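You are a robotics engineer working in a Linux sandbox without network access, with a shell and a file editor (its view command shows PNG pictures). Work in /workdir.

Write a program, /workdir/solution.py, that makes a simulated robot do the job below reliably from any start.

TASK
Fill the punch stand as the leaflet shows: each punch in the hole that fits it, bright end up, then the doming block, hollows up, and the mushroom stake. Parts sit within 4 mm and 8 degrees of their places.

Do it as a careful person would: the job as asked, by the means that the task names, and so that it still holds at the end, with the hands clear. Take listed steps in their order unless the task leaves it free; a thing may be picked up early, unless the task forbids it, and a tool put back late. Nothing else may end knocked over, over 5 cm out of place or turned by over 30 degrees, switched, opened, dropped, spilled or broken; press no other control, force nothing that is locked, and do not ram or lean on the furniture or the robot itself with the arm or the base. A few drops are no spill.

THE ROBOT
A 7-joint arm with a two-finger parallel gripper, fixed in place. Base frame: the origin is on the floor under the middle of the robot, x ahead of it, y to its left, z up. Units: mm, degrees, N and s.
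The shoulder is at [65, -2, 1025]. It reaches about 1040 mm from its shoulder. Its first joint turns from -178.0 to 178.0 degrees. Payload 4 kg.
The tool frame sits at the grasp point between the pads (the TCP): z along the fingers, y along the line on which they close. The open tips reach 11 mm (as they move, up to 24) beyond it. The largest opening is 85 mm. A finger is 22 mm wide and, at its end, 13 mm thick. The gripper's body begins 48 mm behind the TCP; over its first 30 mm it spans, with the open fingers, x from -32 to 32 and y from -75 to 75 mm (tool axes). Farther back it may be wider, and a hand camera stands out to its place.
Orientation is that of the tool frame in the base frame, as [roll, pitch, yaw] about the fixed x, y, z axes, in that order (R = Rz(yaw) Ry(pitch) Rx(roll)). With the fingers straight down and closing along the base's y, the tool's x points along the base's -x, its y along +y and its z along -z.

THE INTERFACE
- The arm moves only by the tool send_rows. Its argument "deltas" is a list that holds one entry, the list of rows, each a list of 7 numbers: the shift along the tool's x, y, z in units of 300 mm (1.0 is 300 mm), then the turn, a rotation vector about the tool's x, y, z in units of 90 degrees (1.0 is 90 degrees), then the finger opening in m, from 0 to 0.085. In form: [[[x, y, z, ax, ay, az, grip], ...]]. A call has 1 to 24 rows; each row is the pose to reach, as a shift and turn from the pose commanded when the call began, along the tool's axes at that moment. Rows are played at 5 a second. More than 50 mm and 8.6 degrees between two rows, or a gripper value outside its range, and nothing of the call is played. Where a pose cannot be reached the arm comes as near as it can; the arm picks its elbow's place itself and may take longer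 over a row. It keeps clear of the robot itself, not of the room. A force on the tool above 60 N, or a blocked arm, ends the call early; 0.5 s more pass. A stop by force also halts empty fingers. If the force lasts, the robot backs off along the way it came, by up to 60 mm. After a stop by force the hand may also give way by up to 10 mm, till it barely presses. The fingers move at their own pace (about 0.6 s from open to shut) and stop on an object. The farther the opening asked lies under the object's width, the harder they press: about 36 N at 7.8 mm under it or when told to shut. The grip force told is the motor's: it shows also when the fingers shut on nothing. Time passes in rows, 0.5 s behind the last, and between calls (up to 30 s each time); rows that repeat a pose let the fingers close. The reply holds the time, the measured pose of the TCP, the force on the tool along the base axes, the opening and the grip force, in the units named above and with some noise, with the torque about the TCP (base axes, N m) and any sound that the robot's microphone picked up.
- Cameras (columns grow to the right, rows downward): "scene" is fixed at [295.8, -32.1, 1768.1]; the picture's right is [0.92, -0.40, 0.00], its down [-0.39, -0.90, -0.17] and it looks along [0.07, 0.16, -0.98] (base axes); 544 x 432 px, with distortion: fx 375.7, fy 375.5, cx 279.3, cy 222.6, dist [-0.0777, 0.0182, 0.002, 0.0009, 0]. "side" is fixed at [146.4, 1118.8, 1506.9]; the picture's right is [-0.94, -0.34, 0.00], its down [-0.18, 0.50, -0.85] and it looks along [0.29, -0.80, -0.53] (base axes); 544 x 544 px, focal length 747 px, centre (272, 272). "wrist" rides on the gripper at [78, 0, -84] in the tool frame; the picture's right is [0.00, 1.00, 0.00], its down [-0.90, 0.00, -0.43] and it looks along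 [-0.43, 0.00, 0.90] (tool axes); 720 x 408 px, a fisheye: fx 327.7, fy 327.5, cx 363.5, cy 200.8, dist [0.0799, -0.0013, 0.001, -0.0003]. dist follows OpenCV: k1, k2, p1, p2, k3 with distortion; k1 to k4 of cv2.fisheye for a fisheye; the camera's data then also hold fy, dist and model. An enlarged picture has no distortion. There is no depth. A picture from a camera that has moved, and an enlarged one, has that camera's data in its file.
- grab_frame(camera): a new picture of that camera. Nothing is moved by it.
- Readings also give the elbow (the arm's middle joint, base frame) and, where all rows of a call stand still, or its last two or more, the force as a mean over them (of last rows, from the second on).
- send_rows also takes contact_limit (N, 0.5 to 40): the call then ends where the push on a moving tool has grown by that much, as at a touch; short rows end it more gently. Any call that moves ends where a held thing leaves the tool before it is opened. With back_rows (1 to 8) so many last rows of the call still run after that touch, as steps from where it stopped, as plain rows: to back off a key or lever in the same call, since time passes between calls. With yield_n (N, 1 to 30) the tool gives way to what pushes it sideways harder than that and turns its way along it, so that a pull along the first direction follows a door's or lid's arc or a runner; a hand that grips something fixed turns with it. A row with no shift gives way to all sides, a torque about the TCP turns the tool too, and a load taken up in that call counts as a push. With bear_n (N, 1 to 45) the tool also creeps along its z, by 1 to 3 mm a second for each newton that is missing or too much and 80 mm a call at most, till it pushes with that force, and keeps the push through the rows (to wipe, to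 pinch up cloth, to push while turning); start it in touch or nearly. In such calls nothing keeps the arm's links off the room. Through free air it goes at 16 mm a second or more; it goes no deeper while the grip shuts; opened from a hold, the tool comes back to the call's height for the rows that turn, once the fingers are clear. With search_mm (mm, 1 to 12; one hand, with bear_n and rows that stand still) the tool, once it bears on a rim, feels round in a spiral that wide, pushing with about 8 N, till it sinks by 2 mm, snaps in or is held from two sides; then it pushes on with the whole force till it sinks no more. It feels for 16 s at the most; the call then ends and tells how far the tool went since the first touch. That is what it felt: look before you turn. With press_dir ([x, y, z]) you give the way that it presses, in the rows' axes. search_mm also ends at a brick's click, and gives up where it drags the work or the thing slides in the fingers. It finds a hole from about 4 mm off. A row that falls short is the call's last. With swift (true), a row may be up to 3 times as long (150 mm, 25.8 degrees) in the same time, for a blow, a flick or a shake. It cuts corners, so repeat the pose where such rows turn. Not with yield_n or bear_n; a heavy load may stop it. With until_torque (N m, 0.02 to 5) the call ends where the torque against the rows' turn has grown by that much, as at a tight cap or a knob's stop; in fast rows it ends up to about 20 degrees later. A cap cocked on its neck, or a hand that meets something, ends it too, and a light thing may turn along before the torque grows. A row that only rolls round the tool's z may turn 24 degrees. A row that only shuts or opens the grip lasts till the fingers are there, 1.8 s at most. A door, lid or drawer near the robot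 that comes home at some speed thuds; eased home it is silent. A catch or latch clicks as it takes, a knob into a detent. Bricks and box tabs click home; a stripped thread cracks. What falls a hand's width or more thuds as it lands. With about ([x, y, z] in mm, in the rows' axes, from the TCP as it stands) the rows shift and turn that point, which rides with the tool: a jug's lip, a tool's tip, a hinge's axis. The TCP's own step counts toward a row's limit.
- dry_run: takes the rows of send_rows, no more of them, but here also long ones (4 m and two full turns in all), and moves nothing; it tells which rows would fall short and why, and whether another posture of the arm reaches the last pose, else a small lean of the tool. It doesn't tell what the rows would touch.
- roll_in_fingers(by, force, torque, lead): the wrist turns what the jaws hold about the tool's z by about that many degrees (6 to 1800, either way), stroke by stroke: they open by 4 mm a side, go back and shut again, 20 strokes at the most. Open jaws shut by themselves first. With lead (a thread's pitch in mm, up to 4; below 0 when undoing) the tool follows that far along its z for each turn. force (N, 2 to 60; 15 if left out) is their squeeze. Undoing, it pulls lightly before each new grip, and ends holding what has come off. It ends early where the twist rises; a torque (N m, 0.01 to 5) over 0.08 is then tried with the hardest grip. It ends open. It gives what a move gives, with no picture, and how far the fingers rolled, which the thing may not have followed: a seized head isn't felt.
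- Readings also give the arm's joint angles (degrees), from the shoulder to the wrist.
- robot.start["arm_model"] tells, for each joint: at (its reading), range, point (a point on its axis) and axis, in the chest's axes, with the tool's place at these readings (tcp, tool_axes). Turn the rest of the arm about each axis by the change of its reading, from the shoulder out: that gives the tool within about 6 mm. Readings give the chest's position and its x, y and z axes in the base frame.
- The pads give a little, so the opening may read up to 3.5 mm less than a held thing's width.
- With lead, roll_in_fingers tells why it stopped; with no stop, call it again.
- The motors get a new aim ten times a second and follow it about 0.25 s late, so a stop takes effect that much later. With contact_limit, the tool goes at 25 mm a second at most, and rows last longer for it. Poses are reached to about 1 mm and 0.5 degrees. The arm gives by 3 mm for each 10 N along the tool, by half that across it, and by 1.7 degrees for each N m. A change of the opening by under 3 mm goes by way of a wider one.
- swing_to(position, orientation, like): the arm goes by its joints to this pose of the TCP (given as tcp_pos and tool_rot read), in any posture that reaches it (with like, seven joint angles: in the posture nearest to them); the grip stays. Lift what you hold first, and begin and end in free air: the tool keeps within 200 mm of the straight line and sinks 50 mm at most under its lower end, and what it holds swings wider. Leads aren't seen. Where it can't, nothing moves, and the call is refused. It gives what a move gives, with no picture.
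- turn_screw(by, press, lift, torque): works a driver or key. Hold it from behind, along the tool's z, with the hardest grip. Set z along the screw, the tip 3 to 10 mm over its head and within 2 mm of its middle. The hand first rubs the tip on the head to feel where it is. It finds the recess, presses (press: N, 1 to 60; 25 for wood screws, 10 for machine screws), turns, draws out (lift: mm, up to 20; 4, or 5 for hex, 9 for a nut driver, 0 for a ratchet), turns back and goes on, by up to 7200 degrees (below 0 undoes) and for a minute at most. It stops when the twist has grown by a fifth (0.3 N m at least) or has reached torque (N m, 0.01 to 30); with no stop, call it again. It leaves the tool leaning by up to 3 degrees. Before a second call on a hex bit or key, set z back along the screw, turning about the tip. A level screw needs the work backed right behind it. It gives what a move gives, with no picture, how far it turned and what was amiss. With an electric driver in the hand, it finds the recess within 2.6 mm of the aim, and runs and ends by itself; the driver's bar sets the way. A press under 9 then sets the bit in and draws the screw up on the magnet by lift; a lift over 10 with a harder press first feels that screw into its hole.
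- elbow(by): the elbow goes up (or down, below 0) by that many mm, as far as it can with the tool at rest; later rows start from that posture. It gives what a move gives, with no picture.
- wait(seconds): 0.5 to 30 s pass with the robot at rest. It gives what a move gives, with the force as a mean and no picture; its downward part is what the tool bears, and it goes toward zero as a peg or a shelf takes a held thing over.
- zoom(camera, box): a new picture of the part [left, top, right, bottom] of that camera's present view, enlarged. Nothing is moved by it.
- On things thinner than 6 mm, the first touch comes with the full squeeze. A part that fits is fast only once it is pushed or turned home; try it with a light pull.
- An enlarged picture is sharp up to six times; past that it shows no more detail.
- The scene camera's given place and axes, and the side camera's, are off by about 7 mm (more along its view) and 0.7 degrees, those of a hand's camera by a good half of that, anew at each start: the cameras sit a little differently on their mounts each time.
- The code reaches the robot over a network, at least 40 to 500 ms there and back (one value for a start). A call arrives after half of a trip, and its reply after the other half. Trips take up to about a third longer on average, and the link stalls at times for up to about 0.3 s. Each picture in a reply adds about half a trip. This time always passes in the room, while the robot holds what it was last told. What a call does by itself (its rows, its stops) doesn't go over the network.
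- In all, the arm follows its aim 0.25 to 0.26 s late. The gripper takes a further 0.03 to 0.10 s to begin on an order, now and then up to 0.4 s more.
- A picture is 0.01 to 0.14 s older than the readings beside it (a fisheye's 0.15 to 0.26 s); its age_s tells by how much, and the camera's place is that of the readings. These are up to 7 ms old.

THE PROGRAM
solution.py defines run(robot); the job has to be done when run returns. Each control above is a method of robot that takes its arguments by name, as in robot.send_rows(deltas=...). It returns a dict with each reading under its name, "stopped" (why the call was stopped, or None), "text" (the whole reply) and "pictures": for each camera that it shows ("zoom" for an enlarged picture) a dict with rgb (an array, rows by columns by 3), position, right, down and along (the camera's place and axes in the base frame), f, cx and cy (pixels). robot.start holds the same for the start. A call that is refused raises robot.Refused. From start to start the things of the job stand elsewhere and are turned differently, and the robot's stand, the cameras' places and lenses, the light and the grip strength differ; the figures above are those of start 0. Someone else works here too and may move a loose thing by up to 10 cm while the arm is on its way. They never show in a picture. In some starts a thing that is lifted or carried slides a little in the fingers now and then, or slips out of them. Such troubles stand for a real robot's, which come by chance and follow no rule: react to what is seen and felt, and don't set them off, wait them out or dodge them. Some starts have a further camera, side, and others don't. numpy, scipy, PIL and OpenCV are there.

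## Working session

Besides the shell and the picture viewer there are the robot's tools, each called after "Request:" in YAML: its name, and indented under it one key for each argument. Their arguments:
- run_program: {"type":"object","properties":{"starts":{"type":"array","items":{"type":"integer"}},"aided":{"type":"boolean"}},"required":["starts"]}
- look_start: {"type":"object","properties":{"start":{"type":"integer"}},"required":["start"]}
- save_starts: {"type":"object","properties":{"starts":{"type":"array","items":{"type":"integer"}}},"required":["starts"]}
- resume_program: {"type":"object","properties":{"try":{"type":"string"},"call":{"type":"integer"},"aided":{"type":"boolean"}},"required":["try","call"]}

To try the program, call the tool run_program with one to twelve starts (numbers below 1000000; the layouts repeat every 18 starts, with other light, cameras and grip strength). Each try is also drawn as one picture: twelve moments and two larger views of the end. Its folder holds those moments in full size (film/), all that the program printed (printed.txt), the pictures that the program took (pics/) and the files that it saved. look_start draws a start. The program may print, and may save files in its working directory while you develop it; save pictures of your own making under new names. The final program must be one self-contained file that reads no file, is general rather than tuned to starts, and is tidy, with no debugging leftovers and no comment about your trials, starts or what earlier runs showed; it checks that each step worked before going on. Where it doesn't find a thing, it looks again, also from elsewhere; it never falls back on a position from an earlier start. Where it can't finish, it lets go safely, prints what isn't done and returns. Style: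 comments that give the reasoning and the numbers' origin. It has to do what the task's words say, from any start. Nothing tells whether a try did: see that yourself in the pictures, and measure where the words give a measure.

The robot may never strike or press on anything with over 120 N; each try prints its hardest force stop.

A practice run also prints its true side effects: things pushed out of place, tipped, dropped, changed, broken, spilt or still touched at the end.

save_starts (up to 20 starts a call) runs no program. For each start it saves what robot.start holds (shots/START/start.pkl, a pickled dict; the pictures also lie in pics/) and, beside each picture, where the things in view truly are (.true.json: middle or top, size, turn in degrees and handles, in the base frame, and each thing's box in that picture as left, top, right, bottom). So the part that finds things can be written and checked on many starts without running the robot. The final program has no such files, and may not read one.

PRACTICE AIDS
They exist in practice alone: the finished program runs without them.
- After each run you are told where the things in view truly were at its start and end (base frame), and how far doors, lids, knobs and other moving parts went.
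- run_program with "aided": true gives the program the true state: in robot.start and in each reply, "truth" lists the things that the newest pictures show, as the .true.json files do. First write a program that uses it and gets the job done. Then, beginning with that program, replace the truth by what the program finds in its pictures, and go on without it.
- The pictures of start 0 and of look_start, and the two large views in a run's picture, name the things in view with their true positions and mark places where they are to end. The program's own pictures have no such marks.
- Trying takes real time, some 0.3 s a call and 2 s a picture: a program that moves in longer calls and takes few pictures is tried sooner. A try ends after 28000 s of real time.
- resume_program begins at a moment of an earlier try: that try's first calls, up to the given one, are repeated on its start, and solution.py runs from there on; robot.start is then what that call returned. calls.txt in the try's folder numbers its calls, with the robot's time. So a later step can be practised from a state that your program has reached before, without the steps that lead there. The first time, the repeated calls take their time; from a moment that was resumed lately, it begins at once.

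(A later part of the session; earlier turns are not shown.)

```bash
cd /workdir && cat src/e_motion.py src/h_job.py
```

```text
# ---------------------------------------------------------------- moving

TOUCH = 10.0    # N that count as a touch: far over the readings' noise, and less than shifts a part in the fingers


class Arm:
    """The robot's controls in terms of poses.  Moves start from the measured pose, which cancels the arm's sag."""

    def __init__(self, robot, planner):
        self.robot, self.planner, self.reading = robot, planner, robot.start
        self.opening = FULL_OPENING     # as last asked for
        self.part = self.grasp = None   # what is in the fingers, and how

    @property
    def pose(self):
        return pose_of(self.reading)

    @property
    def posture(self):
        return np.array(self.reading['joint angles'], float)

    @property
    def width(self):
        return self.reading['gripper_width']

    def call(self, control, **arguments):
        """Run one control and keep track of the held part; gives why it stopped early, if it did."""
        try:
            self.reading = getattr(self.robot, control)(**arguments)
        except self.robot.Refused as refusal:
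            raise Refusal(f'{control} was refused ({refusal})') from refusal
        if self.part is not None:
            self.part.pose = self.pose @ inv(self.grasp.pose)
            if self.width < self.grasp.width / 3:
                self.part = None
                raise Slip('it slipped out of the fingers')
        return self.reading['stopped']

    def move(self, goal, step=5.0, rest=1, limit=TOUCH, **options):
        """Go straight to the pose, `step` mm a row, unless something is touched; then stay for `rest` rows."""
        offset, swivel = difference(self.pose, goal)
        count = int(np.clip(np.ceil(max(norm(offset) / step, norm(swivel) / 3)), 1, 24 - rest))
        shares = [k / count for k in range(1, count + 1)] + [1] * rest
        rows = [[*map(float, offset * s / 300), *map(float, swivel * s / 90), self.opening / 1000] for s in shares]
        if limit:
            options['contact_limit'] = limit
        return self.call('send_rows', deltas=[rows], **options)

    def is_at(self, goal, distance, angle):
        offset, swivel = difference(self.pose, goal)
        return norm(offset) < distance and norm(swivel) < angle

    def settle(self, goal, tolerance=0.7):
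        """Reach a pose in free air.  The joints stick a little, so one move is only good to about 1 mm."""
        for _ in range(4):
            if self.is_at(goal, tolerance, 0.6):
                return
            if self.move(goal) and not self.is_at(goal, 3, 2):
                break
        if not self.is_at(goal, tolerance + 1.3, 2):
            raise Setback('the hand is kept from where it should go')

    def grip(self, opening):
        """Set the fingers, and give them time to get there."""
        self.opening, self.part = float(min(opening, FULL_OPENING)), None
        self.move(self.pose, rest=2, limit=None)

    def travel(self, end):
        """Swing to a posture by a free route; where the robot refuses a stretch of it, by a higher one."""
        points = self.planner.hand(max(self.opening, self.width))
        if self.part is not None:
            points = np.vstack([points, carry(inv(self.grasp.pose), self.part.points)])
        obstacles = self.planner.obstacles(self.part)
        for rise in (0, 0, 30, 60, 90):
            route = self.planner.route(self.posture, end, points, obstacles, self.part is not None, rise)
            if route is None:
                break
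            try:
                for posture in route:
                    self.swing(posture)
                return
            except Refusal:
                # That happens near the arm's singular postures; a short straight move gets it off the spot.
                self.move(shift(z=30) @ self.pose)
        raise Setback('there is no free way for the arm')

    def swing(self, posture, halvings=3):
        """Go to a posture by the joints.  Where the robot finds no way for the whole stretch, it may for its halves."""
        pose = self.planner.arm.pose(posture)
        angles = Rotation.from_matrix(pose[:3, :3]).as_euler('xyz', degrees=True)
        try:
            if self.call('swing_to', position=pose[:3, 3].tolist(), orientation=angles.tolist(), like=posture.tolist()):
                raise Setback('the arm was stopped on its way')
        except Refusal:
            if not halvings:
                raise
            self.swing((self.posture + posture) / 2, halvings - 1)
            self.swing(posture, halvings - 1)


# ---------------------------------------------------------------- the job

TRIES = 10      # carries for one part in one round; a plain one takes one or two


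class Job:
    def __init__(self, robot):
        self.parts = parts_in_order()
        self.punches = [part for part in self.parts if isinstance(part, Punch)]
        self.planner = Planner(Kinematics(robot.start), self.parts)
        self.arm = Arm(robot, self.planner)
        self.eyes = Eyes(self.arm, self.planner)

    def survey(self, swivel):
        """Find the bench and all the parts, so that none of them is in the way unseen."""
        planner, eyes = self.planner, self.eyes
        wide = eyes.survey_bench(swivel)
        yaw = heading(planner.board[:3, 0])
        # The punches are much alike, so both racks are seen before it is decided which one is which.
        pairs = [eyes.pair(carry(planner.board, np.array([x, y, 20])), 120, [yaw + 90, yaw - 90])
                 for x, y in RACKS[::-1]]
        for part, (x, y) in product(eyes.recognise(pairs, self.punches), RACKS):
            place = carry(inv(planner.board), part.middle(part.pose))
            if norm(place[:2] - [x, y]) < 90 and abs(part.pose[:3, 2] @ planner.board[:3, 0]) > 0.99:
                part.notch = shift(x, place[1], NOTCH_HEIGHT)
        for part in self.parts:
            if part.pose is None:
                seen = [pair for view in wide for pair in eyes.candidates(part, view, 2, 1)]
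                seen.sort(key=lambda pair: -pair[0])
                hints = [part.middle(pose) for pose in planner.likely_poses(part)[3:] + [pose for _, pose in seen]]
                self.attempt(eyes.find, part, hints)

    def pick(self, part, leg):
        """Grip the part and lift it free."""
        arm, grasp = self.arm, leg.grasp
        pick = part.pose @ grasp.pose
        arm.grip(grasp.width + GAP)
        arm.travel(leg.before)
        arm.settle(pick @ shift(z=-STAND_OFF), 2.5)
        # It may have been moved meanwhile.  After a failure it has been measured anew, and a poor view will do.
        if not self.eyes.confirm(part, any(part.failures.values())):
            raise Setback('it does not seem to lie as it did')
        arm.settle(pick @ shift(z=-22))
        arm.move(pick, step=4)
        if not arm.is_at(pick, 4, 3):
            raise Setback('the fingers met something')
        arm.grip(0)
        # The pads give by up to 3.5 mm.
        if not -3.5 < arm.width - grasp.width < 2.5:
            raise Setback('the fingers did not get hold of it')
        # The pads have centred the part between them; along them it stays as it lay.
        offset, swivel = difference(pick, arm.pose)
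        arm.part, arm.grasp = part, grasp._replace(pose=grasp.pose @ shift(offset[0], 0, offset[2]) @ turn(y=swivel[1]))
        top = shift(z=self.planner.lift(part, part.pose)) @ arm.pose
        arm.move(top, limit=30)
        if not arm.is_at(top, 5, 3):
            arm.move(pick)
            arm.part = None
            raise Setback('it does not come free')

    def aim(self, part, leg):
        """Bring the part over its goal and measure it in the fingers; gives the leg as it has to be now."""
        arm, planner, eyes = self.arm, self.planner, self.eyes
        followed = False
        for _ in range(5):
            arm.travel(leg.over)
            view = eyes.snap(part.middle(part.pose), 75)
            arm.grasp = eyes.measure_grasp(view)
            part.pose = arm.pose @ inv(arm.grasp.pose)
            if leg.seated and not followed and eyes.stand_has_moved(view):
                eyes.follow_stand()
                followed = True
            else:
                offset, swivel = difference(leg.grasp.pose, arm.grasp.pose)
                short = planner.shortfall(part, arm.grasp, leg.goal, leg.seated, planner.obstacles(part), True)
                if short is not None and norm(offset) < 8 and norm(swivel) < 6:
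                    return leg._replace(short=short)
            leg = planner.plan(part, arm.posture, arm.grasp, leg.seated)
        raise Setback('it keeps shifting in the fingers')

    def lower(self, part, leg):
        """Lower the part by touch; gives whether it has gone far enough to be let go."""
        arm, place = self.arm, leg.goal @ self.arm.grasp.pose
        hover = shift(z=self.planner.lift(part, leg.goal)) @ place
        # Heights of the TCP: with the part well inside its hole or notch, and standing on the rim.
        inside = place[2, 3] + max(part.depth / 2 if leg.seated else 1, leg.short) + 1.5
        rim = place[2, 3] + (part.depth if leg.seated else 0)
        arm.settle(hover)
        arm.move(shift(z=leg.short or -2) @ place, step=3, limit=8)
        if inside < arm.pose[2, 3] < rim + 8:
            arm.move(arm.pose, rest=3, limit=None, bear_n=9, search_mm=5, press_dir=(-arm.pose[2, :3]).tolist())
        # A rest need not be met exactly, as the part is looked at anew there.
        if arm.pose[2, 3] <= inside + (0 if leg.seated else 4):
            return True
        arm.move(shift(z=hover[2, 3] - arm.pose[2, 3]) @ arm.pose, limit=30)
        return False

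    def put(self, part, leg):
        """Take the held part to its goal and let go; if it will not go in, lay it down for a new grip."""
        for attempt in range(5):
            leg = self.aim(part, leg)
            if self.lower(part, leg):
                self.let_go()
                part.pose = leg.goal
                part.sure = leg.seated and self.eyes.confirm(part)
                return
            leg = self.planner.plan(part, self.arm.posture, self.arm.grasp, leg.seated and attempt < 2)
        raise Setback('it does not go down into its place')

    def let_go(self):
        """Open a little, and back out along the fingers."""
        arm = self.arm
        arm.grip(arm.opening or (arm.width if arm.part is None else arm.grasp.width) + GAP)
        arm.move(arm.pose @ shift(z=-STAND_OFF))

    def lay_down(self, part):
        self.put(part, self.planner.plan(part, self.arm.posture, self.arm.grasp, direct=False))

    def set_down(self, part):
        """The last resort with a held part: straight down until it touches something."""
        self.arm.move(shift(z=self.planner.board[2, 3] - 20 - part.heights(part.pose).min()) @ self.arm.pose, limit=6)

    def recover(self, part):
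        """After a setback: be rid of the part if it is still held, and get the hand into free air."""
        arm, top = self.arm, self.planner.board[2, 3]
        if arm.part is None or not self.attempt(self.lay_down, part):
            if arm.part is not None:
                self.attempt(self.set_down, part)
            self.let_go()
        lowest = carry(arm.pose, self.planner.hand(arm.opening))[:, 2].min()
        if lowest < top + 70:
            arm.move(shift(z=top + 70 - lowest) @ arm.pose)

    def convey(self, part, leg):
        """Carry out one leg; if that goes wrong, gives hints where the part may be now."""
        source, part.sure, hints = part.pose, False, []
        try:
            self.pick(part, leg)
            self.put(part, leg)
            return hints
        except Slip as why:
            print(f'{part.name}: {why}')
            # It is likely to lie under the hand, or back where it came from.
            hints, part.pose = [part.middle(part.pose)], source
        except MISHAPS as why:
            print(f'{part.name}: {why}')
            part.failures[leg.grasp.family] += 1
        self.recover(part)
        return hints

    def drag(self, part, step, pose, before):
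        """Set the shut fingers down on the part, and slide it along; they hold it better than mat or wood do."""
        arm, part.sure = self.arm, False
        arm.travel(before)
        arm.grip(0)
        arm.settle(shift(z=12) @ pose)
        arm.move(shift(z=-15) @ pose, step=2, limit=4)
        arm.move(shift(*step) @ arm.pose, limit=None, bear_n=8)
        part.pose = shift(*step) @ part.pose

    def make_room(self, part):
        """For a part that has fallen where the fingers cannot get at it: take away a neighbour that is in the way.

        First the leaflet is measured, as the room that was kept free for it may be all that is lacking.
        If it is the stand or a rail that is in the way, the part itself is dragged out.
        """
        if self.eyes.measure_leaflet():
            return
        for other in self.planner.blockers(part):
            try:
                leg = self.planner.plan(other, self.arm.posture, direct=False)
            except Setback:
                continue
            self.eyes.find(other, self.convey(other, leg))
            part.sure = False
            return
        for step in self.planner.drags(part):
            if press := self.planner.press(part, step, self.arm.posture):
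                self.attempt(self.drag, part, step, *press)
                self.recover(part)
                return
        raise Setback('the arm cannot take it anywhere from where it is')

    def seat(self, part):
        """Carry the part, by way of rests if need be, until it is seen in its seat."""
        hints = []
        for _ in range(TRIES):
            if not part.sure:
                self.eyes.find(part, hints)
            if self.planner.is_seated(part):
                return
            try:
                leg = self.planner.plan(part, self.arm.posture)
            except Setback:
                self.make_room(part)
            else:
                hints = self.convey(part, leg)

    def check(self, parts):
        """Look over the stand once more: a later carry may have upset what was seated."""
        seated = [part for part in parts if self.planner.is_seated(part)]
        for part in seated:
            part.sure = False
        self.attempt(self.eyes.inspect, carry(self.planner.stand, np.array([0, 0, 25])), seated, 150)
        # Where this overview leaves a doubt, a closer look decides.
        for part in seated:
            if not self.planner.is_seated(part):
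                self.attempt(self.eyes.find, part)

    def attempt(self, step, subject, *arguments):
        """Run a step of the job; gives whether it worked, and prints why not."""
        try:
            step(subject, *arguments)
            return True
        except MISHAPS as why:
            print(f'{subject.name}: {why}' if isinstance(subject, Part) else why)
            return False

    def work(self):
        # A survey that fails is repeated from other sides.
        if not any(self.attempt(self.survey, swivel) for swivel in (0, 25, -25, 45)):
            return
        # The punches come first; the block and the stake only follow once those have been checked.
        for group in (self.punches, self.parts):
            for _ in range(3):
                for part in group:
                    # The leaflet's order holds: a part gets a fresh look and a second chance before the next one.
                    if not self.attempt(self.seat, part):
                        part.sure = False
                        self.attempt(self.seat, part)
                self.check(group)
                if all(self.planner.is_seated(part) for part in group):
                    break


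def run(robot):
    job = Job(robot)
    job.work()
    missing = [part.name for part in job.parts if not job.planner.is_seated(part)]
    print('Not in place: ' + ', '.join(missing) if missing else 'The stand is filled.')
```

```bash
cd /workdir && cat src/g_eyes.py
```

```text
# ---------------------------------------------------------------- finding things

# Qualities.  The right shape in the right place has 0.8 to 0.9 and a wrong one under 0.65; but bright steel
# that mirrors the wood round it has weak edges, so less is asked of a part that is just where it is expected.
GOOD_FIT, FAIR_FIT = 0.7, 0.58


class Eyes:
    """Takes the pictures, and keeps the planner's places of things up to date."""

    def __init__(self, arm, planner):
        self.arm, self.planner = arm, planner
        self.mount = np.eye(4)      # the wrist camera's true pose in the frame that it is said to have
        self.plain = 0.0            # yellowness of mat and wood; steel has 0.2 less, brass 0.5 more
        holes = [part.hole for part in planner.parts]
        slots = [centred(*hole[2:], 0) + [*hole[:2], 0] for hole in holes if len(hole) == 4]
        bores = [ring(hole[2] / 2, 0, 20) + [*hole[:2], 0] for hole in holes if len(hole) == 3]
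        self.stand = Fixture([centred(*STAND_SIZE[:2], 0)] + slots, bores)
        self.board = Fixture([centred(*MAT_SIZE, 0)] + [oblong(a[0], b[0], a[1], b[1], b[2]) for a, b in RAILS])
        face = carry(turn(y=LEAFLET_LEAN - 90) @ shift(LEAFLET_SIZE[0] / 2), centred(*LEAFLET_SIZE, 0))
        self.leaflet = Fixture([], [np.linspace(a, b, 100) for a, b in zip(face, np.roll(face, 1, 0))])

    def picture(self, camera, box):
        return self.arm.robot.zoom(camera=camera, box=[int(edge) for edge in box])['pictures']['zoom']

    def snap(self, target, radius):
        """A wrist picture of what lies within `radius` of the target, from where the arm rests."""
        self.arm.call('wait', seconds=0.5)      # a picture is up to 0.26 s old
        lens, tool = self.arm.robot.start['pictures']['wrist'], self.arm.pose
        ray = carry(inv(tool @ CAMERA), target)
        # In a fisheye picture, distances from the centre go with the angle from its axis.
        angle = np.arccos(ray[2] / norm(ray))
        middle = [lens['cx'], lens['cy']] + lens['f'] * ray[:2] / norm(ray) / np.sinc(angle / np.pi)
        half, size = lens['f'] * np.arctan(radius / norm(ray)), lens['rgb'].shape[1::-1]
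        middle = np.clip(middle, 20, np.subtract(size, 20))
        view = View(self.picture('wrist', np.clip([*middle - half, *middle + half], 0, size * 2)), self.mount)
        view.hide(carry(tool, np.vstack(solid)) for solid in finger_solids(self.arm.width))
        view.target, view.radius = target, radius
        return view

    def look(self, target, radius, tilt=0, yaws=None, earlier=None):
        self.arm.travel(self.planner.vantage(target, 200 + 0.75 * radius, tilt, yaws, self.arm.posture, earlier))
        if self.arm.part is None and self.arm.opening < FULL_OPENING:
            self.arm.grip(FULL_OPENING)
        return self.snap(target, radius)

    # ---- the board and the stand

    def glimpse_board(self):
        """The board's rough pose from the scene camera: a green oblong, its x away from the robot."""
        height, width = self.arm.robot.start['pictures']['scene']['rgb'].shape[:2]
        view = View(self.picture('scene', (0, 0, width, height)))
        green = np.clip(-view.redness / 0.35 - 0.3, 0, 1)
        chart, places = view.from_above(green, np.array([200, 0, BOARD_TOP]), 1100, 8)
        # The template is the mat without the stand's footprint.
        mat = [oblong(-179, 179, 120, 364, 0), oblong(-179, 179, -364, -120, 0),
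               oblong(-179, -115, -120, 120, 0), oblong(65, 179, -120, 120, 0)]
        _, place, angles = matches(chart, places, mat, 30, 1, 3)[0]
        board = shift(*place) @ turn(z=angles[0])
        return board if board[:3, 0] @ (place - self.planner.arm.shoulder) > 0 else board @ turn(z=180)

    def find_stand(self):
        """The stand's pose, and the wide view that shows it: an oblong of wood on the green, with its holes."""
        board = self.planner.board
        for x, y, tilt in ((0, 0, 0), (0, 0, 20), (-80, 220, 0), (-80, -220, 0), (-120, 0, 0)):
            view = self.look(carry(board, np.array([x, y, 15])), 240, tilt)
            chart, places = view.from_above(np.clip(view.redness / 0.4, -0.5, 0.5), view.target + [0, 0, 30], 320, 4)
            fits = [fit(self.stand, shift(*place) @ turn(z=angle), [view], 12, (20, 20, 10, 0.05, 0.05, 5))
                    for _, place, angles in matches(chart, places, [centred(*STAND_SIZE[:2], 0)], 20, 2, 3)
                    for angle in angles]
            best = max(fits, key=lambda match: match.score)
            if best.quality > FAIR_FIT and best.support > 150:
                return best.pose, view
        raise Setback('the stand cannot be found')

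    def survey_bench(self, swivel):
        """Find the stand and the board, and fit the camera's mount; gives the wide views that were taken.

        The near views are taken from three sides of the stand, turned on by `swivel`.
        """
        planner, self.mount = self.planner, np.eye(4)
        planner.board = self.glimpse_board()
        planner.stand, first = self.find_stand()
        self.plain = np.median(first.from_above(first.yellowness, planner.stand[:3, 3], 80, 2)[0])
        # Views from several sides tell the camera's offset, those from far apart how it is turned.
        yaw = heading(planner.stand[:3, 0]) + swivel
        near = [self.look(planner.stand[:3, 3], 150, 30, [yaw + way]) for way in (90, 0, -90)]
        wide = [self.look(carry(planner.stand, np.array([25, y, -30])), 240) for y in (-240, 240)] + [first]
        match = fit(self.stand, planner.stand, near + wide, 30, (10, 10, 10, 0.05, 0.05, 3), calibrate=True)
        # The arm's poses are good to about 1 mm, so a view may be off by that much; twice that is a fault.
        for view in near:
            alone = fit(self.stand, match.pose, [view], 3, (2, 2, 2, 0.1, 0.1, 0.3))
            if alone.quality < FAIR_FIT or norm(difference(match.pose, alone.pose)[0]) > 2:
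                raise Setback('the views of the stand do not agree')
        self.mount, planner.stand = match.mount, match.pose
        # The stand belongs 25 before the board's middle; if it has been moved, the scene camera's guess is nearer.
        under = planner.stand @ shift(25, 0, -STAND_SIZE[2])
        glimpsed = shift(*planner.board[:2, 3], under[2, 3]) @ turn(z=heading(planner.board[:3, 0]))
        planner.board = max((fit(self.board, guess, wide, reach, (reach, reach, 0.01, 0.01, 0.01, 2))
                             for guess, reach in ((under, 2.5), (glimpsed, 20))), key=lambda match: match.score).pose
        return wide

    def stand_has_moved(self, view):
        """Whether enough of the stand should show in this view, but its edges are not there."""
        match = fit(self.stand, self.planner.stand, [view], 2, (1, 1, 0.1, 0.01, 0.01, 0.3), self.planner.screens())
        return match.count >= 30 and match.quality < 0.45

    def follow_stand(self):
        """Find the stand anew; what is seated in it has moved with it."""
        old, (pose, view) = self.planner.stand, self.find_stand()
        views = [view, self.look(pose[:3, 3], 150, 30)]
        seated = [part for part in self.planner.parts if self.planner.is_seated(part)]
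        self.planner.stand = fit(self.stand, pose, views, 4, (5, 5, 0.5, 0.05, 0.05, 2)).pose
        for part in seated:
            part.pose = self.planner.stand @ inv(old) @ part.pose

    def measure_leaflet(self):
        """Fit the leaflet's outline once, so that the hand may work next to it; gives whether that is done now."""
        planner, board = self.planner, self.planner.board
        if planner.leaflet is not None:
            return False
        # It is expected some 30 behind the board and within 100 of its middle; one view goes to each end.
        ends = carry(board, np.array([[240, -210, 20], [240, 210, 20]]))
        guesses = [board @ shift(215, y, -BOARD_SIZE[2]) for y in range(-100, 101, 20)]
        screens = Obstacles(planner.racks() + planner.loose())
        with suppress(*MISHAPS):
            views = [self.look(end, 160, 30, [heading(board[:3, 0])]) for end in ends]
            fits = [fit(self.leaflet, guess, views, 20, (20, 20, 0.01, 0.01, 0.01, 4), screens) for guess in guesses]
            best = max(fits, key=lambda match: match.score)
            if best.quality > GOOD_FIT and best.support > 20:
                planner.leaflet = best.pose
        return planner.leaflet is not None

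    # ---- loose parts

    def metal(self, part, view):
        """How much each pixel looks like the part; brass may also glare as white as steel."""
        steel = np.clip((self.plain - view.yellowness) / 0.15 - 0.3, 0, 1)
        brass = np.clip((view.yellowness - self.plain) / 0.25 - 0.5, 0, 1)
        return (steel if part.colour == 'steel' else np.maximum(brass, 0.7 * steel)).astype(np.float32)

    def candidates(self, part, view, count, ways=None):
        """(contrast, pose) for what looks like the part from above, lying on the board, stand, table or a rack."""
        found, board = [], self.planner.board
        # Each level: its top, its size, and whether the part is sought on it or round it.
        levels = [(board, BOARD_SIZE, 1), (self.planner.stand, STAND_SIZE, 1),
                  (board @ shift(z=-BOARD_SIZE[2]), BOARD_SIZE, -1)]
        levels += [(board @ shift(x, y, NOTCH_HEIGHT), RACK_SIZE, 1) for x, y in RACKS if isinstance(part, Punch)]
        extent, cell = 1.4 * view.radius, view.radius / 80
        # Floor and paper are as grey as steel, but a disc of 70 fits into them, counting what is out of sight.
        disc = cv2.getStructuringElement(cv2.MORPH_ELLIPSE, (int(35 / cell) * 2 + 1,) * 2)
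        for lying, (level, size, side) in product(part.lying[:ways], levels):
            lying = lying @ shift(z=-part.length / 2)
            outlines = [carry(lying, solid) for solid in part.solids]
            # Seen from above, the outline lies at the mean height of the part's outer third.
            heights, spans = np.vstack(outlines)[:, 2], norm(np.vstack(outlines)[:, :2], axis=1)
            waist = heights[spans > spans.max() * 2 / 3].mean()
            middle = np.array([*view.target[:2], level[2, 3] + waist - heights.min()])
            chart, places = view.from_above(self.metal(part, view), middle, extent, cell)
            unseen = 1 - view.from_above(1, middle, extent, cell)[0]
            chart -= np.minimum(chart, cv2.morphologyEx(chart + unseen, cv2.MORPH_OPEN, disc))
            chart *= side * (np.abs(carry(inv(level), places)[..., :2]) - np.divide(size[:2], 2)).max(2) < 30
            if chart.max() > 0.5:
                found += [(contrast, shift(*place) @ shift(z=-waist) @ turn(z=angle) @ lying)
                          for contrast, place, angles in matches(chart, places, outlines, 6, count)
                          for angle in angles if contrast > 0.2]
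        return found

    def coverage(self, part, pose, variants, views):
        """For each variant of the pose: how much more metal there is just inside its outline than just outside."""
        scores = 0
        for view in views:
            points, normals = view.contour(part, pose, 3)
            outward = normals @ view.camera[:3, :2].T @ pose[:3, :3]
            metal = self.metal(part, view) * view.visible
            for offset in (-2, 2):
                probes = (points + offset * outward) @ variants[:, :3, :3].swapaxes(1, 2) + variants[:, None, :3, 3]
                scores = scores - offset * view.sample(metal, view.project(probes)).mean(1)
        return scores

    def triangulate(self, part, pose, views):
        """Slide a candidate along the first view's ray, and tip it if it lies, until it covers metal in all views."""
        middle = part.middle(pose)
        ray = views[0].camera[:3, 3] - middle
        tips = (0, -7, 7, -14, 14, -22, 22, -30, 30, -40, 40) if abs(pose[2, 2]) < 0.5 else (0,)
        tipped = [shift(*middle) @ turn(*np.cross(pose[:3, 2], [0, 0, tip])) @ shift(*-middle) @ pose @ shift(z=along)
                  for tip in tips for along in ((0, -5, 5) if abs(tip) > 20 else (0,))]
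        poses = np.array([shift(*ray * rise / ray[2]) @ one for one in tipped for rise in range(-18, 55, 3)])
        return poses[self.coverage(part, pose, poses, views).argmax()]

    def guesses(self, part, views):
        """Rough poses of whatever may be the part, wherever it has come to rest."""
        jams = [pose for pose in self.planner.jams(part) if views[0].sees(part.middle(pose)[None])[0]]
        jams.sort(key=lambda pose: -self.coverage(part, pose, pose[None], views)[0])
        return jams[:2] + [guess for _, pose in self.candidates(part, views[0], 3)
                           for guess in (pose, self.triangulate(part, pose, views))]

    def sightings(self, part, views):
        """Fits of the part that are good enough to be true."""
        screens, found = self.planner.screens(part), []
        for guess, reach in product(self.planner.likely_poses(part), (1.5, 4)):
            if views[0].sees(part.middle(guess)[None])[0]:
                match = fit(part, guess, views, reach, [reach] * 6, screens)
                # Where the pictures cannot tell two poses apart, the expected one wins.
                if match.quality > FAIR_FIT and part.is_near(match.pose, guess, 3.5, 5):
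                    found.append(match._replace(score=match.score + 15))
                elif match.quality > GOOD_FIT:
                    found.append(match)
        others = []
        if not any(match.quality > 0.78 and match.support > 20 for match in found):
            others = [fit(part, guess, views, reach, (5, 5, 5, 6, 6, 9), screens)
                      for guess in self.guesses(part, views) for reach in (4, 8)]
        # The best fits may still have it end for end, or a quarter turn off.
        others += [fit(part, pose, views, reach, (3, 3, 3, 3, 3, 3), screens)
                   for match in sorted(found + others, key=lambda match: -match.score)[:2]
                   for pose in part.look_alikes(match.pose) + [match.pose] for reach in (1.5, 3)]
        # One edge of some other thing can pass for a part that is sunk into it.
        found += [m for m in others if m.quality > GOOD_FIT and screens.distance(part.middle(m.pose)[None]) > 0]
        return [match for match in found if match.score > 35]

    def recognise(self, pairs, wanted):
        """Find those of the wanted parts that the pairs of views show, and set their places; the best fits go first."""
        planner, found = self.planner, []
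        fits = [(match, part) for views in pairs for part in wanted for match in self.sightings(part, views)]
        for match, part in sorted(fits, key=lambda pair: -pair[0].score):
            taken = [p.middle(p.pose) for p in planner.parts if p in found or p.sure and p is not part]
            if part not in found and all(norm(part.middle(match.pose) - place) > 10 for place in taken):
                part.pose = part.upright(match.pose)
                # Outside its hole, it is only sure if both views show it well; a whole punch scores over 100.
                # The bench has many long edges, so a lying punch must show its ends too, or half of their 24 points.
                is_strip = isinstance(part, Punch) and abs(match.pose[2, 2]) < 0.7 and match.ends < 12
                is_clear = match.support > 20 and match.score > 65 and not is_strip
                part.sure = is_clear or planner.is_seat(part, match.pose)
                found.append(part)
        return found

    def pair(self, target, radius, yaws=None):
        """Views of a place from above and from the side."""
        above = self.look(target, radius)
        return [above, self.look(target, radius, 35, yaws, above.camera[:3, 3])]

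    def inspect(self, target, wanted, radius, yaws=None):
        """Look at a place; gives the wanted parts that are there."""
        return self.recognise([self.pair(target, radius, yaws)], wanted)

    def search(self, part, target, radius):
        """Look for the part at one place, and for all others whose places are in doubt."""
        if carry(inv(self.planner.board), target)[0] > BOARD_SIZE[0] / 2:
            self.measure_leaflet()
        if part in self.inspect(target, [other for other in self.planner.parts if not other.sure], radius):
            # If it showed only at the edge of a view, or half hidden: go right over it, and look from its sides.
            for yaw in (90, -90):
                if not part.sure:
                    self.inspect(part.middle(part.pose), [part], 100, [heading(part.pose[:3, 2]) + yaw])

    def find(self, part, hints=()):
        """Look for the part at the hints, then where it was last, then all over the bench (twice at the most)."""
        board, part.sure = self.planner.board, False
        likely = list(hints) + ([] if part.pose is None else [part.middle(part.pose)]) or [board[:3, 3]]
        spots = [*product((-90, 100), range(-450, 451, 180)), *product((-240, 270), (-400, -220, 220, 400))]
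        everywhere = [carry(board, np.array([x, y, 0])) for x, y in spots if part.misses < 2]
        done = []
        for target in likely + sorted(everywhere, key=lambda place: norm(place[:2] - likely[0][:2])):
            if any(norm(target[:2] - place) < 50 for place in done):
                continue
            with suppress(*MISHAPS):    # a place that the arm cannot look at is passed over
                self.search(part, np.array([*target[:2], board[2, 3] + 25]), 140 if done else 120)
            if part.sure:
                return
            done.append(target[:2])
        part.misses += 1
        raise Setback('it cannot be found')

    def confirm(self, part, lenient=False):
        """Whether a picture from where the hand is shows the part as it is thought to lie.

        If `lenient`, a poor fit will do, and so will a part that is all but hidden by its neighbours.
        """
        view, screens = self.snap(part.middle(part.pose), 62), self.planner.screens(part)
        fits = [fit(part, part.pose, [view], reach, [reach / 2] * 6, screens) for reach in (1.5, 3)]
        slack = 1.6 if lenient else 1
        return lenient and fits[0].count < 20 or any(part.is_near(match.pose, part.pose, 2.5 * slack, 4 * slack)
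                                                     for match in fits if match.quality > GOOD_FIT / slack)

    def measure_grasp(self, view):
        """The grasp as it is now.  Between the pads a part can slide along the tool's x and z, and swing about y."""
        arm, part, tool, expected = self.arm, self.arm.part, self.arm.pose, self.arm.part.pose
        pads, screens = tool @ shift(z=fingertip(arm.width) - 9), self.planner.screens(part)
        best = fit(part, expected, [view], 1.5, (1, 0.5, 1, 0.7, 1, 1), screens, pads)
        if best.quality < 0.8:
            # The hole's edges lie close behind the part, and may pass for its own.  In a second picture
            # from higher up the background has moved, while the part has stayed the same.
            arm.move(shift(z=18) @ tool)
            views = [view, self.snap(part.middle(part.pose), view.radius)]
            views[1].camera = tool @ inv(arm.pose) @ views[1].camera
            fits = [fit(part, expected, views, 1.5, (1, 0.5, 1, 0.7, 1, 1), screens, pads)]
            fits += [fit(part, pads @ shift(x, 0, z) @ turn(y=swing) @ inv(pads) @ expected, views, 4,
                         (3, 0.5, 3, 0.7, 5, 1.5), screens, pads)
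                     for x, z, swing in product((0, -5, 5), (0, -5, 5, 10), (0, -10, 10, -22, 22, -36, 36))]
            # Most likely it sits much as it was gripped: each mm and degree away from that has to be earned.
            best = max(fits, key=lambda m: m.score - min(30, 3 * part.departure(expected, m.pose).sum()))
        # Seen end on, a slim punch shows too little; it is then taken to sit as it was gripped.
        return arm.grasp._replace(pose=inv(best.pose) @ tool) if best.quality > FAIR_FIT else arm.grasp
```

```bash
cd /workdir && cat src/f_sight.py; cat dev/k7.py dev/k8.py dev/sub.py dev/p0.py
```

```text
# ---------------------------------------------------------------- pictures

# A fitted pose.  `quality` is the mean strength, 0 to 1, of the edges found on the shape's
# lines; `score` adds them up, so that of two shapes the one that explains more edges wins;
# `support` is the sum of the strengths in the view that has least of them, `ends` their sum on
# the lines across the shape's length; `count` is the number of points in sight.
Match = namedtuple('Match', 'score quality support ends count pose mount')


class View:
    """An enlarged picture, which has no distortion, and the camera's pose."""

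    def __init__(self, picture, mount=np.eye(4)):
        self.told = shift(*picture['position'])
        self.told[:3, :3] = Rotation.from_matrix(np.c_[picture['right'], picture['down'], picture['along']]).as_matrix()
        self.camera = self.told @ mount
        self.focal, self.centre = picture['f'], np.array([picture['cx'], picture['cy']])
        self.image = cv2.GaussianBlur(picture['rgb'].astype(np.float32), (0, 0), 0.8)
        self.visible = np.pad(np.ones(np.subtract(self.image.shape[:2], 8), np.float32), 4)
        # Ratios of colours hardly change between light and shade.
        red, green, blue = cv2.split(np.log(cv2.GaussianBlur(self.image, (0, 0), 1.2) + 8))
        self.redness, self.yellowness = red - green, green - blue

    def hide(self, solids):
        """Mark what lies behind these convex point sets."""
        for points in solids:
            hull = cv2.convexHull(self.project(points).astype(np.int32))
            cv2.fillConvexPoly(self.visible, hull, 0)
            cv2.polylines(self.visible, [hull], True, 0, 7)

    def project(self, points):
        local = (points - self.camera[:3, 3]) @ self.camera[:3, :3]
        return self.centre + self.focal * local[..., :2] / np.maximum(local[..., 2:], 10)

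    def sample(self, image, pixels):
        """The image's values at an array of rows of pixels; 0 outside it."""
        return cv2.remap(image, pixels.astype(np.float32), None, cv2.INTER_LINEAR)

    def sees(self, points):
        return self.sample(self.visible, self.project(points)[None])[0] > 0.5

    def contour(self, shape, pose, spacing=1.5):
        """Points of the shape's outline and marks that show here, and their normals in the picture."""
        hulls, points, normals = [], [np.empty((0, 3))], [np.empty((0, 2))]
        for solid in shape.solids:
            pixels = self.project(carry(pose, solid))
            order = cv2.convexHull(pixels.astype(np.float32), returnPoints=False)[:, 0]
            sides = np.roll(pixels[order], -1, 0) - pixels[order]
            lengths = np.maximum(norm(sides, axis=1), 1e-6)
            hulls.append((solid[order], pixels[order], lengths, sides[:, ::-1] * [1, -1] / lengths[:, None]))
        step = spacing * self.focal / norm(pose[:3, 3] - self.camera[:3, 3])
        for hull in hulls:
            corners, _, lengths, outward = hull
            ends = np.cumsum(lengths)
            places = np.arange(step / 2, min(ends[-1], 500 * step), step)
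            i = np.searchsorted(ends, places)
            back = ((ends[i] - places) / lengths[i])[:, None]
            along = back * corners[i] + (1 - back) * np.roll(corners, -1, 0)[i]
            beyond = self.project(carry(pose, along)) + 1.5 * outward[i]
            free = np.ones(len(i), bool)
            for other in hulls:
                if other is not hull:
                    free &= (beyond @ other[3].T - (other[1] * other[3]).sum(1)).max(1) > 0
            points.append(along[free])
            normals.append(outward[i][free])
        for line, facing in shape.marks:
            ray = self.camera[:3, 3] - carry(pose, line[0])
            if ray @ pose[:3, :3] @ facing > 0.2 * norm(ray):
                tangents = np.gradient(self.project(carry(pose, line)), axis=0)
                points.append(line)
                normals.append(tangents[:, ::-1] * [1, -1] / np.maximum(norm(tangents, axis=1), 1e-6)[:, None])
        return np.vstack(points), np.vstack(normals)

    def edges(self, pixels, normals, reach):
        """How many pixels along each normal the best edge within `reach` lies, and its strength."""
        steps = np.arange(-np.ceil(reach) - 2, np.ceil(reach) + 2.1, 0.5)
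        across = pixels[:, None] + steps[:, None] * normals[:, None]
        tangents = normals[:, None, ::-1] * [1, -1]
        profiles = sum(self.sample(self.image, across + k * tangents) for k in (-2, 0, 2)) / 3
        change = gaussian_filter1d(profiles, 1.6, axis=1, order=1)
        # Colour counts double: dark steel is no brighter than the mat, and highlights are false edges in grey.
        slope = 2 * norm(2 * change - change.mean(2, keepdims=True), axis=2)
        # A step counts against the brightness around it; grain and wood figure stay near 0.02.
        contrast = slope / (profiles.mean(2) + 50)
        peaks = (slope >= np.roll(slope, 1, 1)) & (slope > np.roll(slope, -1, 1)) & (np.abs(steps) <= reach)
        strength = peaks * contrast ** 2 / (contrast ** 2 + 0.035 ** 2)
        best = np.clip((strength * contrast ** 0.25 * np.exp(-(steps / reach) ** 2 / 2)).argmax(1), 1, len(steps) - 2)
        rows = np.arange(len(best))
        left, middle, right = (slope[rows, best + k] for k in (-1, 0, 1))
        finer = 0.25 * (left - right) / np.minimum(left - 2 * middle + right, -1e-6)
        return steps[best] + np.clip(finer, -0.5, 0.5), strength[rows, best]

    def measure(self, shape, pose, reach, screens):
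        """For each visible point of the contour: the point, the direction in which it would have to move,
        both in the camera's frame, how many mm its edge lies that way, and the edge's strength."""
        points, normals = self.contour(shape, pose)
        points = carry(pose, points)
        keep = self.sees(points) if len(points) else np.zeros(0, bool)
        if screens is not None and keep.any():
            keep &= ~screens.hides(points, self.camera[:3, 3])
        if not keep.any():
            return np.empty((0, 3)), np.empty((0, 3)), np.empty(0), np.empty(0)
        points, normals = points[keep], normals[keep]
        local = carry(inv(self.camera), points)
        scale = np.maximum(local[:, 2], 10) / self.focal
        offset, strength = self.edges(self.project(points), normals, np.clip(reach / np.median(scale), 1.5, 60))
        return local, np.c_[normals, -(normals * local[:, :2]).sum(1) / local[:, 2]], offset * scale, strength

    def from_above(self, image, middle, extent, cell):
        """The image as a map of the level plane through `middle`; x grows with the column, y with the row."""
        ticks = np.arange(-extent, extent, cell)
        places = middle + np.stack([*np.meshgrid(ticks, ticks), np.zeros((len(ticks), len(ticks)))], 2)
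        return self.sample(image * self.visible, self.project(places)), places


def fit(shape, pose, views, reach, leeway, screens=None, frame=None, calibrate=False):
    """Move the shape onto the edges in the views, which are sought ever nearer, from `reach` mm down.

    `leeway` is how far it is likely to be off, along and about the axes of `frame`.  `screens`
    are the obstacles that may hide some of it.  With `calibrate`, the camera's mount is fitted too.
    """
    frame = pose @ shift(z=shape.length / 2) if frame is None else frame
    start, change, mount = inv(frame) @ pose, np.zeros(12), np.eye(4)
    prior = 1 / np.square([*leeway, *np.array([5, 5, 5, 0.7, 0.7, 0.7]) * (1 if calibrate else 1e-5)])
    for radius in np.geomspace(reach, 0.7, int(np.log(reach) * 2) + 4):
        rows, offsets, strengths = [], [], []
        for view in views:
            local, push, offset, strength = view.measure(shape, pose, radius, screens)
            to_frame = inv(frame) @ view.camera
            way = push @ to_frame[:3, :3].T
            rows.append(np.c_[way, np.radians(np.cross(carry(to_frame, local) - change[:3], way)),
                              -push, -np.radians(np.cross(local, push))])
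            offsets.append(offset)
            strengths.append(strength)
        rows, offsets, strengths = (np.concatenate(v) for v in (rows, offsets, strengths))
        step = np.zeros(12)
        for scale in radius * np.array([1, 0.5, 0.3, 0.3]):
            # Neighbouring points share their errors, so each counts as good to 0.7 mm only.
            weights = strengths / (1 + ((offsets - rows @ step) / scale) ** 2) / 0.7 ** 2
            weighted = rows.T * weights
            step = np.linalg.solve(weighted @ rows + np.diag(prior), weighted @ offsets - prior * change)
        change += step
        pose = frame @ shift(*change[:3]) @ turn(*change[3:6]) @ start
        if calibrate:
            mount = shift(*change[6:9]) @ turn(*change[9:])
            for view in views:
                view.camera = view.told @ mount
    found = [view.measure(shape, pose, 0.55, screens) for view in views]
    strengths = np.concatenate([one[3] for one in found])
    # Edges across a flat punch count threefold: its long ones would also match a rail, or itself end for end.
    ways = np.vstack([one[1] @ view.camera[:3, :3].T for one, view in zip(found, views)])
    across = (ways @ pose[:3, 2] / norm(ways, axis=1)) ** 2
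    weights = 1 + 2 * isinstance(shape, FlatPunch) * across
    quality = weights @ strengths / max(weights.sum(), 30)
    support = min(one[3].sum() for one in found)
    return Match(weights @ (strengths - 0.4), quality, support, across @ strengths, len(strengths), pose, mount)


def matches(chart, places, outlines, border, count, spread=6):
    """Where, and how turned, convex outlines best cover high values of the chart, with low ones on a border round them.

    Gives up to `count` of (contrast, place, turns); the turns are those that fit about equally well.
    """
    cell = places[0, 1, 0] - places[0, 0, 0]
    half = int((max(norm(o[:, :2], axis=1).max() for o in outlines) + border) / cell) + 2
    angles, scores = np.arange(0, 360, spread), []
    for angle in angles:
        inside = np.zeros((2 * half + 1, 2 * half + 1), np.uint8)
        for outline in outlines:
            corners = (carry(turn(z=angle), outline)[:, :2] / cell + half) * 16
            cv2.fillConvexPoly(inside, cv2.convexHull(corners.astype(np.int32)), 1, shift=4)
        around = (cv2.distanceTransform(1 - inside, cv2.DIST_L2, 3) < border / cell) & (inside == 0)
        kernel = inside / inside.sum() - around / around.sum()
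        scores.append(cv2.filter2D(chart, -1, kernel.astype(np.float32), borderType=cv2.BORDER_CONSTANT))
    scores, found = np.array(scores), []
    best = scores.max(0)
    for _ in range(count):
        at = np.unravel_index(best.argmax(), best.shape)
        by_angle = scores[:, at[0], at[1]]
        quarters = (by_angle.argmax() + np.arange(4) * len(angles) // 4) % len(angles)
        found.append((best[at], places[at], angles[quarters[by_angle[quarters] >= min(best[at] * 0.7, best[at])]]))
        best[norm(places - places[at], axis=2) < 4 * border] = -1
    return found


# parts at random places on the mat / table: does planning get them seated?
import pickle,time,sys
for f in 'a_geometry b_parts c_arm d_plan'.split(): exec(open(f'src/{f}.py').read())
exec(open('dev/truth.py').read())
np.set_printoptions(precision=0,suppress=True,linewidth=170)
for seed in range(int(sys.argv[1]),int(sys.argv[2])):
    R=np.random.default_rng(seed); i=int(R.integers(18)); k=int(R.integers(10))
    st=pickle.load(open(f'shots/{i}/start.pkl','rb')); K=Kinematics(st); d=truth_of(i)
    parts=parts_in_order(); P=Planner(K,parts); P.stand=true_stand(d); P.board=P.stand@shift(25,0,-45)
    for p in parts: p.pose=true_pose(p,d[p.name]); p.notch=notch_of(p,P.board); p.sure=True
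    for p in parts[:k]: p.pose=p.seats(P.stand)[0]
    p=parts[k]; home=p.middle(p.pose); things=Obstacles(P.racks()+P.loose(p))
    while True:
        xy=home[:2]+R.uniform(-110,110,2); b=carry(inv(P.board),np.r_[xy,0])
        ly=p.lying[0] if R.random()<.8 or k==8 else p.lying[R.integers(min(2,len(p.lying)))]
        if p.is_round: ly=turn(y=90-np.degrees(np.arctan((p.width-p.shank[0])/2/(p.length-p.width/2))))
        pose=shift(*xy,0)@turn(z=R.uniform(0,360))@ly@shift(z=-p.length/2)
        pose=shift(z=P.board[2,3]-carry(pose,np.vstack(p.solids))[:,2].min())@pose
        if abs(b[0])<170 and abs(b[1])<355 and things.distance(carry(pose,p.points))>0.5: break
    def noisy(p,pose): return p.upright(pose@shift(z=p.length/2)@shift(*R.normal(0,.6,3))@turn(*R.normal(0,.6,3))@shift(z=-p.length/2))
    p.pose=noisy(p,pose); now=np.array(st['joint angles']); out=[]; t=time.time()
    for n in range(6):
        try: leg=P.plan(p,now)
        except Setback as e: out.append('FAIL '+str([o.name[:6] for o in P.blockers(p)])); break
        out.append(('seat' if leg.seated else 'rest')+'%.1f'%leg.grasp.cost)
        if leg.seated: break
        p.pose=noisy(p,leg.goal)
    print(seed,'L',i,p.name[:8],b[:2],'hd',round(heading(P.board[:3,:3].T@pose[:3,2])),'gap %.0f'%things.distance(carry(pose,p.points)),*out,'%.0fs'%(time.time()-t),flush=True)
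# the stake at random places, in each of its ways of lying: does planning get it seated?
import pickle,time,sys
for f in 'a_geometry b_parts c_arm d_plan'.split(): exec(open(f'src/{f}.py').read())
exec(open('dev/truth.py').read())
np.set_printoptions(precision=0,suppress=True,linewidth=170)
for seed in range(int(sys.argv[1]),int(sys.argv[2])):
    R=np.random.default_rng(seed); i=seed%18; k=9
    st=pickle.load(open(f'shots/{i}/start.pkl','rb')); K=Kinematics(st); d=truth_of(i)
    parts=parts_in_order(); P=Planner(K,parts); P.stand=true_stand(d); P.board=P.stand@shift(25,0,-45)
    for p in parts: p.pose=true_pose(p,d[p.name]); p.notch=notch_of(p,P.board); p.sure=True
    for p in parts[:k]: p.pose=p.seats(P.stand)[0]
    p=parts[k]; home=p.middle(p.pose); things=Obstacles(P.racks()+P.loose(p)); mode=sys.argv[3]
    pose=p.pose; b=carry(inv(P.board),home)
    while mode!='home':
        xy=home[:2]+R.uniform(-130,130,2); b=carry(inv(P.board),np.r_[xy,0])
        ly=p.lying[4] if mode=='head' else turn(y=79)@turn(z=R.uniform(0,90))
        pose=shift(*xy,0)@turn(z=R.uniform(0,360))@ly@shift(z=-p.length/2)
        pose=shift(z=P.board[2,3]-carry(pose,np.vstack(p.solids))[:,2].min())@pose
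        if abs(b[0])<170 and abs(b[1])<355 and things.distance(carry(pose,p.points))>0.5: break
    def noisy(p,pose): return p.upright(pose@shift(z=p.length/2)@shift(*R.normal(0,.6,3))@turn(*R.normal(0,.6,3))@shift(z=-p.length/2))
    p.pose=noisy(p,pose); now=np.array(st['joint angles']); out=[]; t=time.time()
    for n in range(6):
        try: leg=P.plan(p,now)
        except Setback as e: out.append('FAIL '+str([o.name[:6] for o in P.blockers(p)])); break
        out.append(('seat' if leg.seated else 'rest')+'%.1f %s'%(leg.grasp.cost,leg.grasp.family))
        if leg.seated: break
        p.pose=noisy(p,leg.goal)
    print(seed,'L',i,b[:2],'gap %.0f'%things.distance(carry(pose,p.points)),*out,'%.0fs'%(time.time()-t),flush=True)
def sub(f,a,b,n=1):
    s=open(f).read(); assert s.count(a)>=1,(f,a); assert n!=1 or s.count(a)==1,(f,a,s.count(a)); open(f,'w').write(s.replace(a,b))
A,B,C,D,M,F,G,H=['src/'+n+'.py' for n in 'a_geometry b_parts c_arm d_plan e_motion f_sight g_eyes h_job'.split()]
import pickle,time,sys,json,glob
for f in sorted(glob.glob('src/[a-h]_*.py')): exec(compile(open(f).read(),f,'exec'))
exec(open('dev/truth.py').read())
sys.path.insert(0,'dev'); from mont import mont
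np.set_printoptions(precision=1,suppress=True,linewidth=170)
class FA: pass
def load(run): return pickle.load(open(f'runs/{run}/log.pkl','rb'))
def view_of(e):
    p=dict(e['pic']); p['rgb']=cv2.imdecode(p['png'],1); v=View(p,e['mount'])
    v.hide(carry(e['tool'],np.vstack(s)) for s in finger_solids(e['width']))
    v.target,v.radius=e['target'],e['radius']
    return v
def state(e,start=0):
    st=pickle.load(open(f'shots/{start%18}/start.pkl','rb'))
    parts=parts_in_order(); P=Planner(Kinematics(st),parts); P.stand,P.board=e['stand'],e['board']
    for p,a,b,c in zip(parts,e['poses'],e['sure'],e['notches']): p.pose,p.sure,p.notch=a,b,c
    arm=FA(); arm.pose=e['tool']; arm.width=e['width']; arm.posture=e['posture']; arm.part=None
    if e['k']!='': arm.part=parts[e['k']]; arm.grasp=Grasp(*e['grasp'])
    E=Eyes(arm,P); E.mount,E.plain=e['mount'],e['plain']
    return parts,P,E
def draw(v,items,reach=0.55):
    im=np.ascontiguousarray(v.image[...,::-1].clip(0,255).astype(np.uint8))
    for shape,pose,*b in items:
        local,_,off,s=v.measure(shape,pose,reach,b[0] if b else None)
        for p,x in zip(v.project(carry(v.camera,local)),s):
            cv2.circle(im,(int(p[0]*16),int(p[1]*16)),24,(0,int(255*x),int(255*(1-x))),-1,cv2.LINE_AA,4)
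    return im
```

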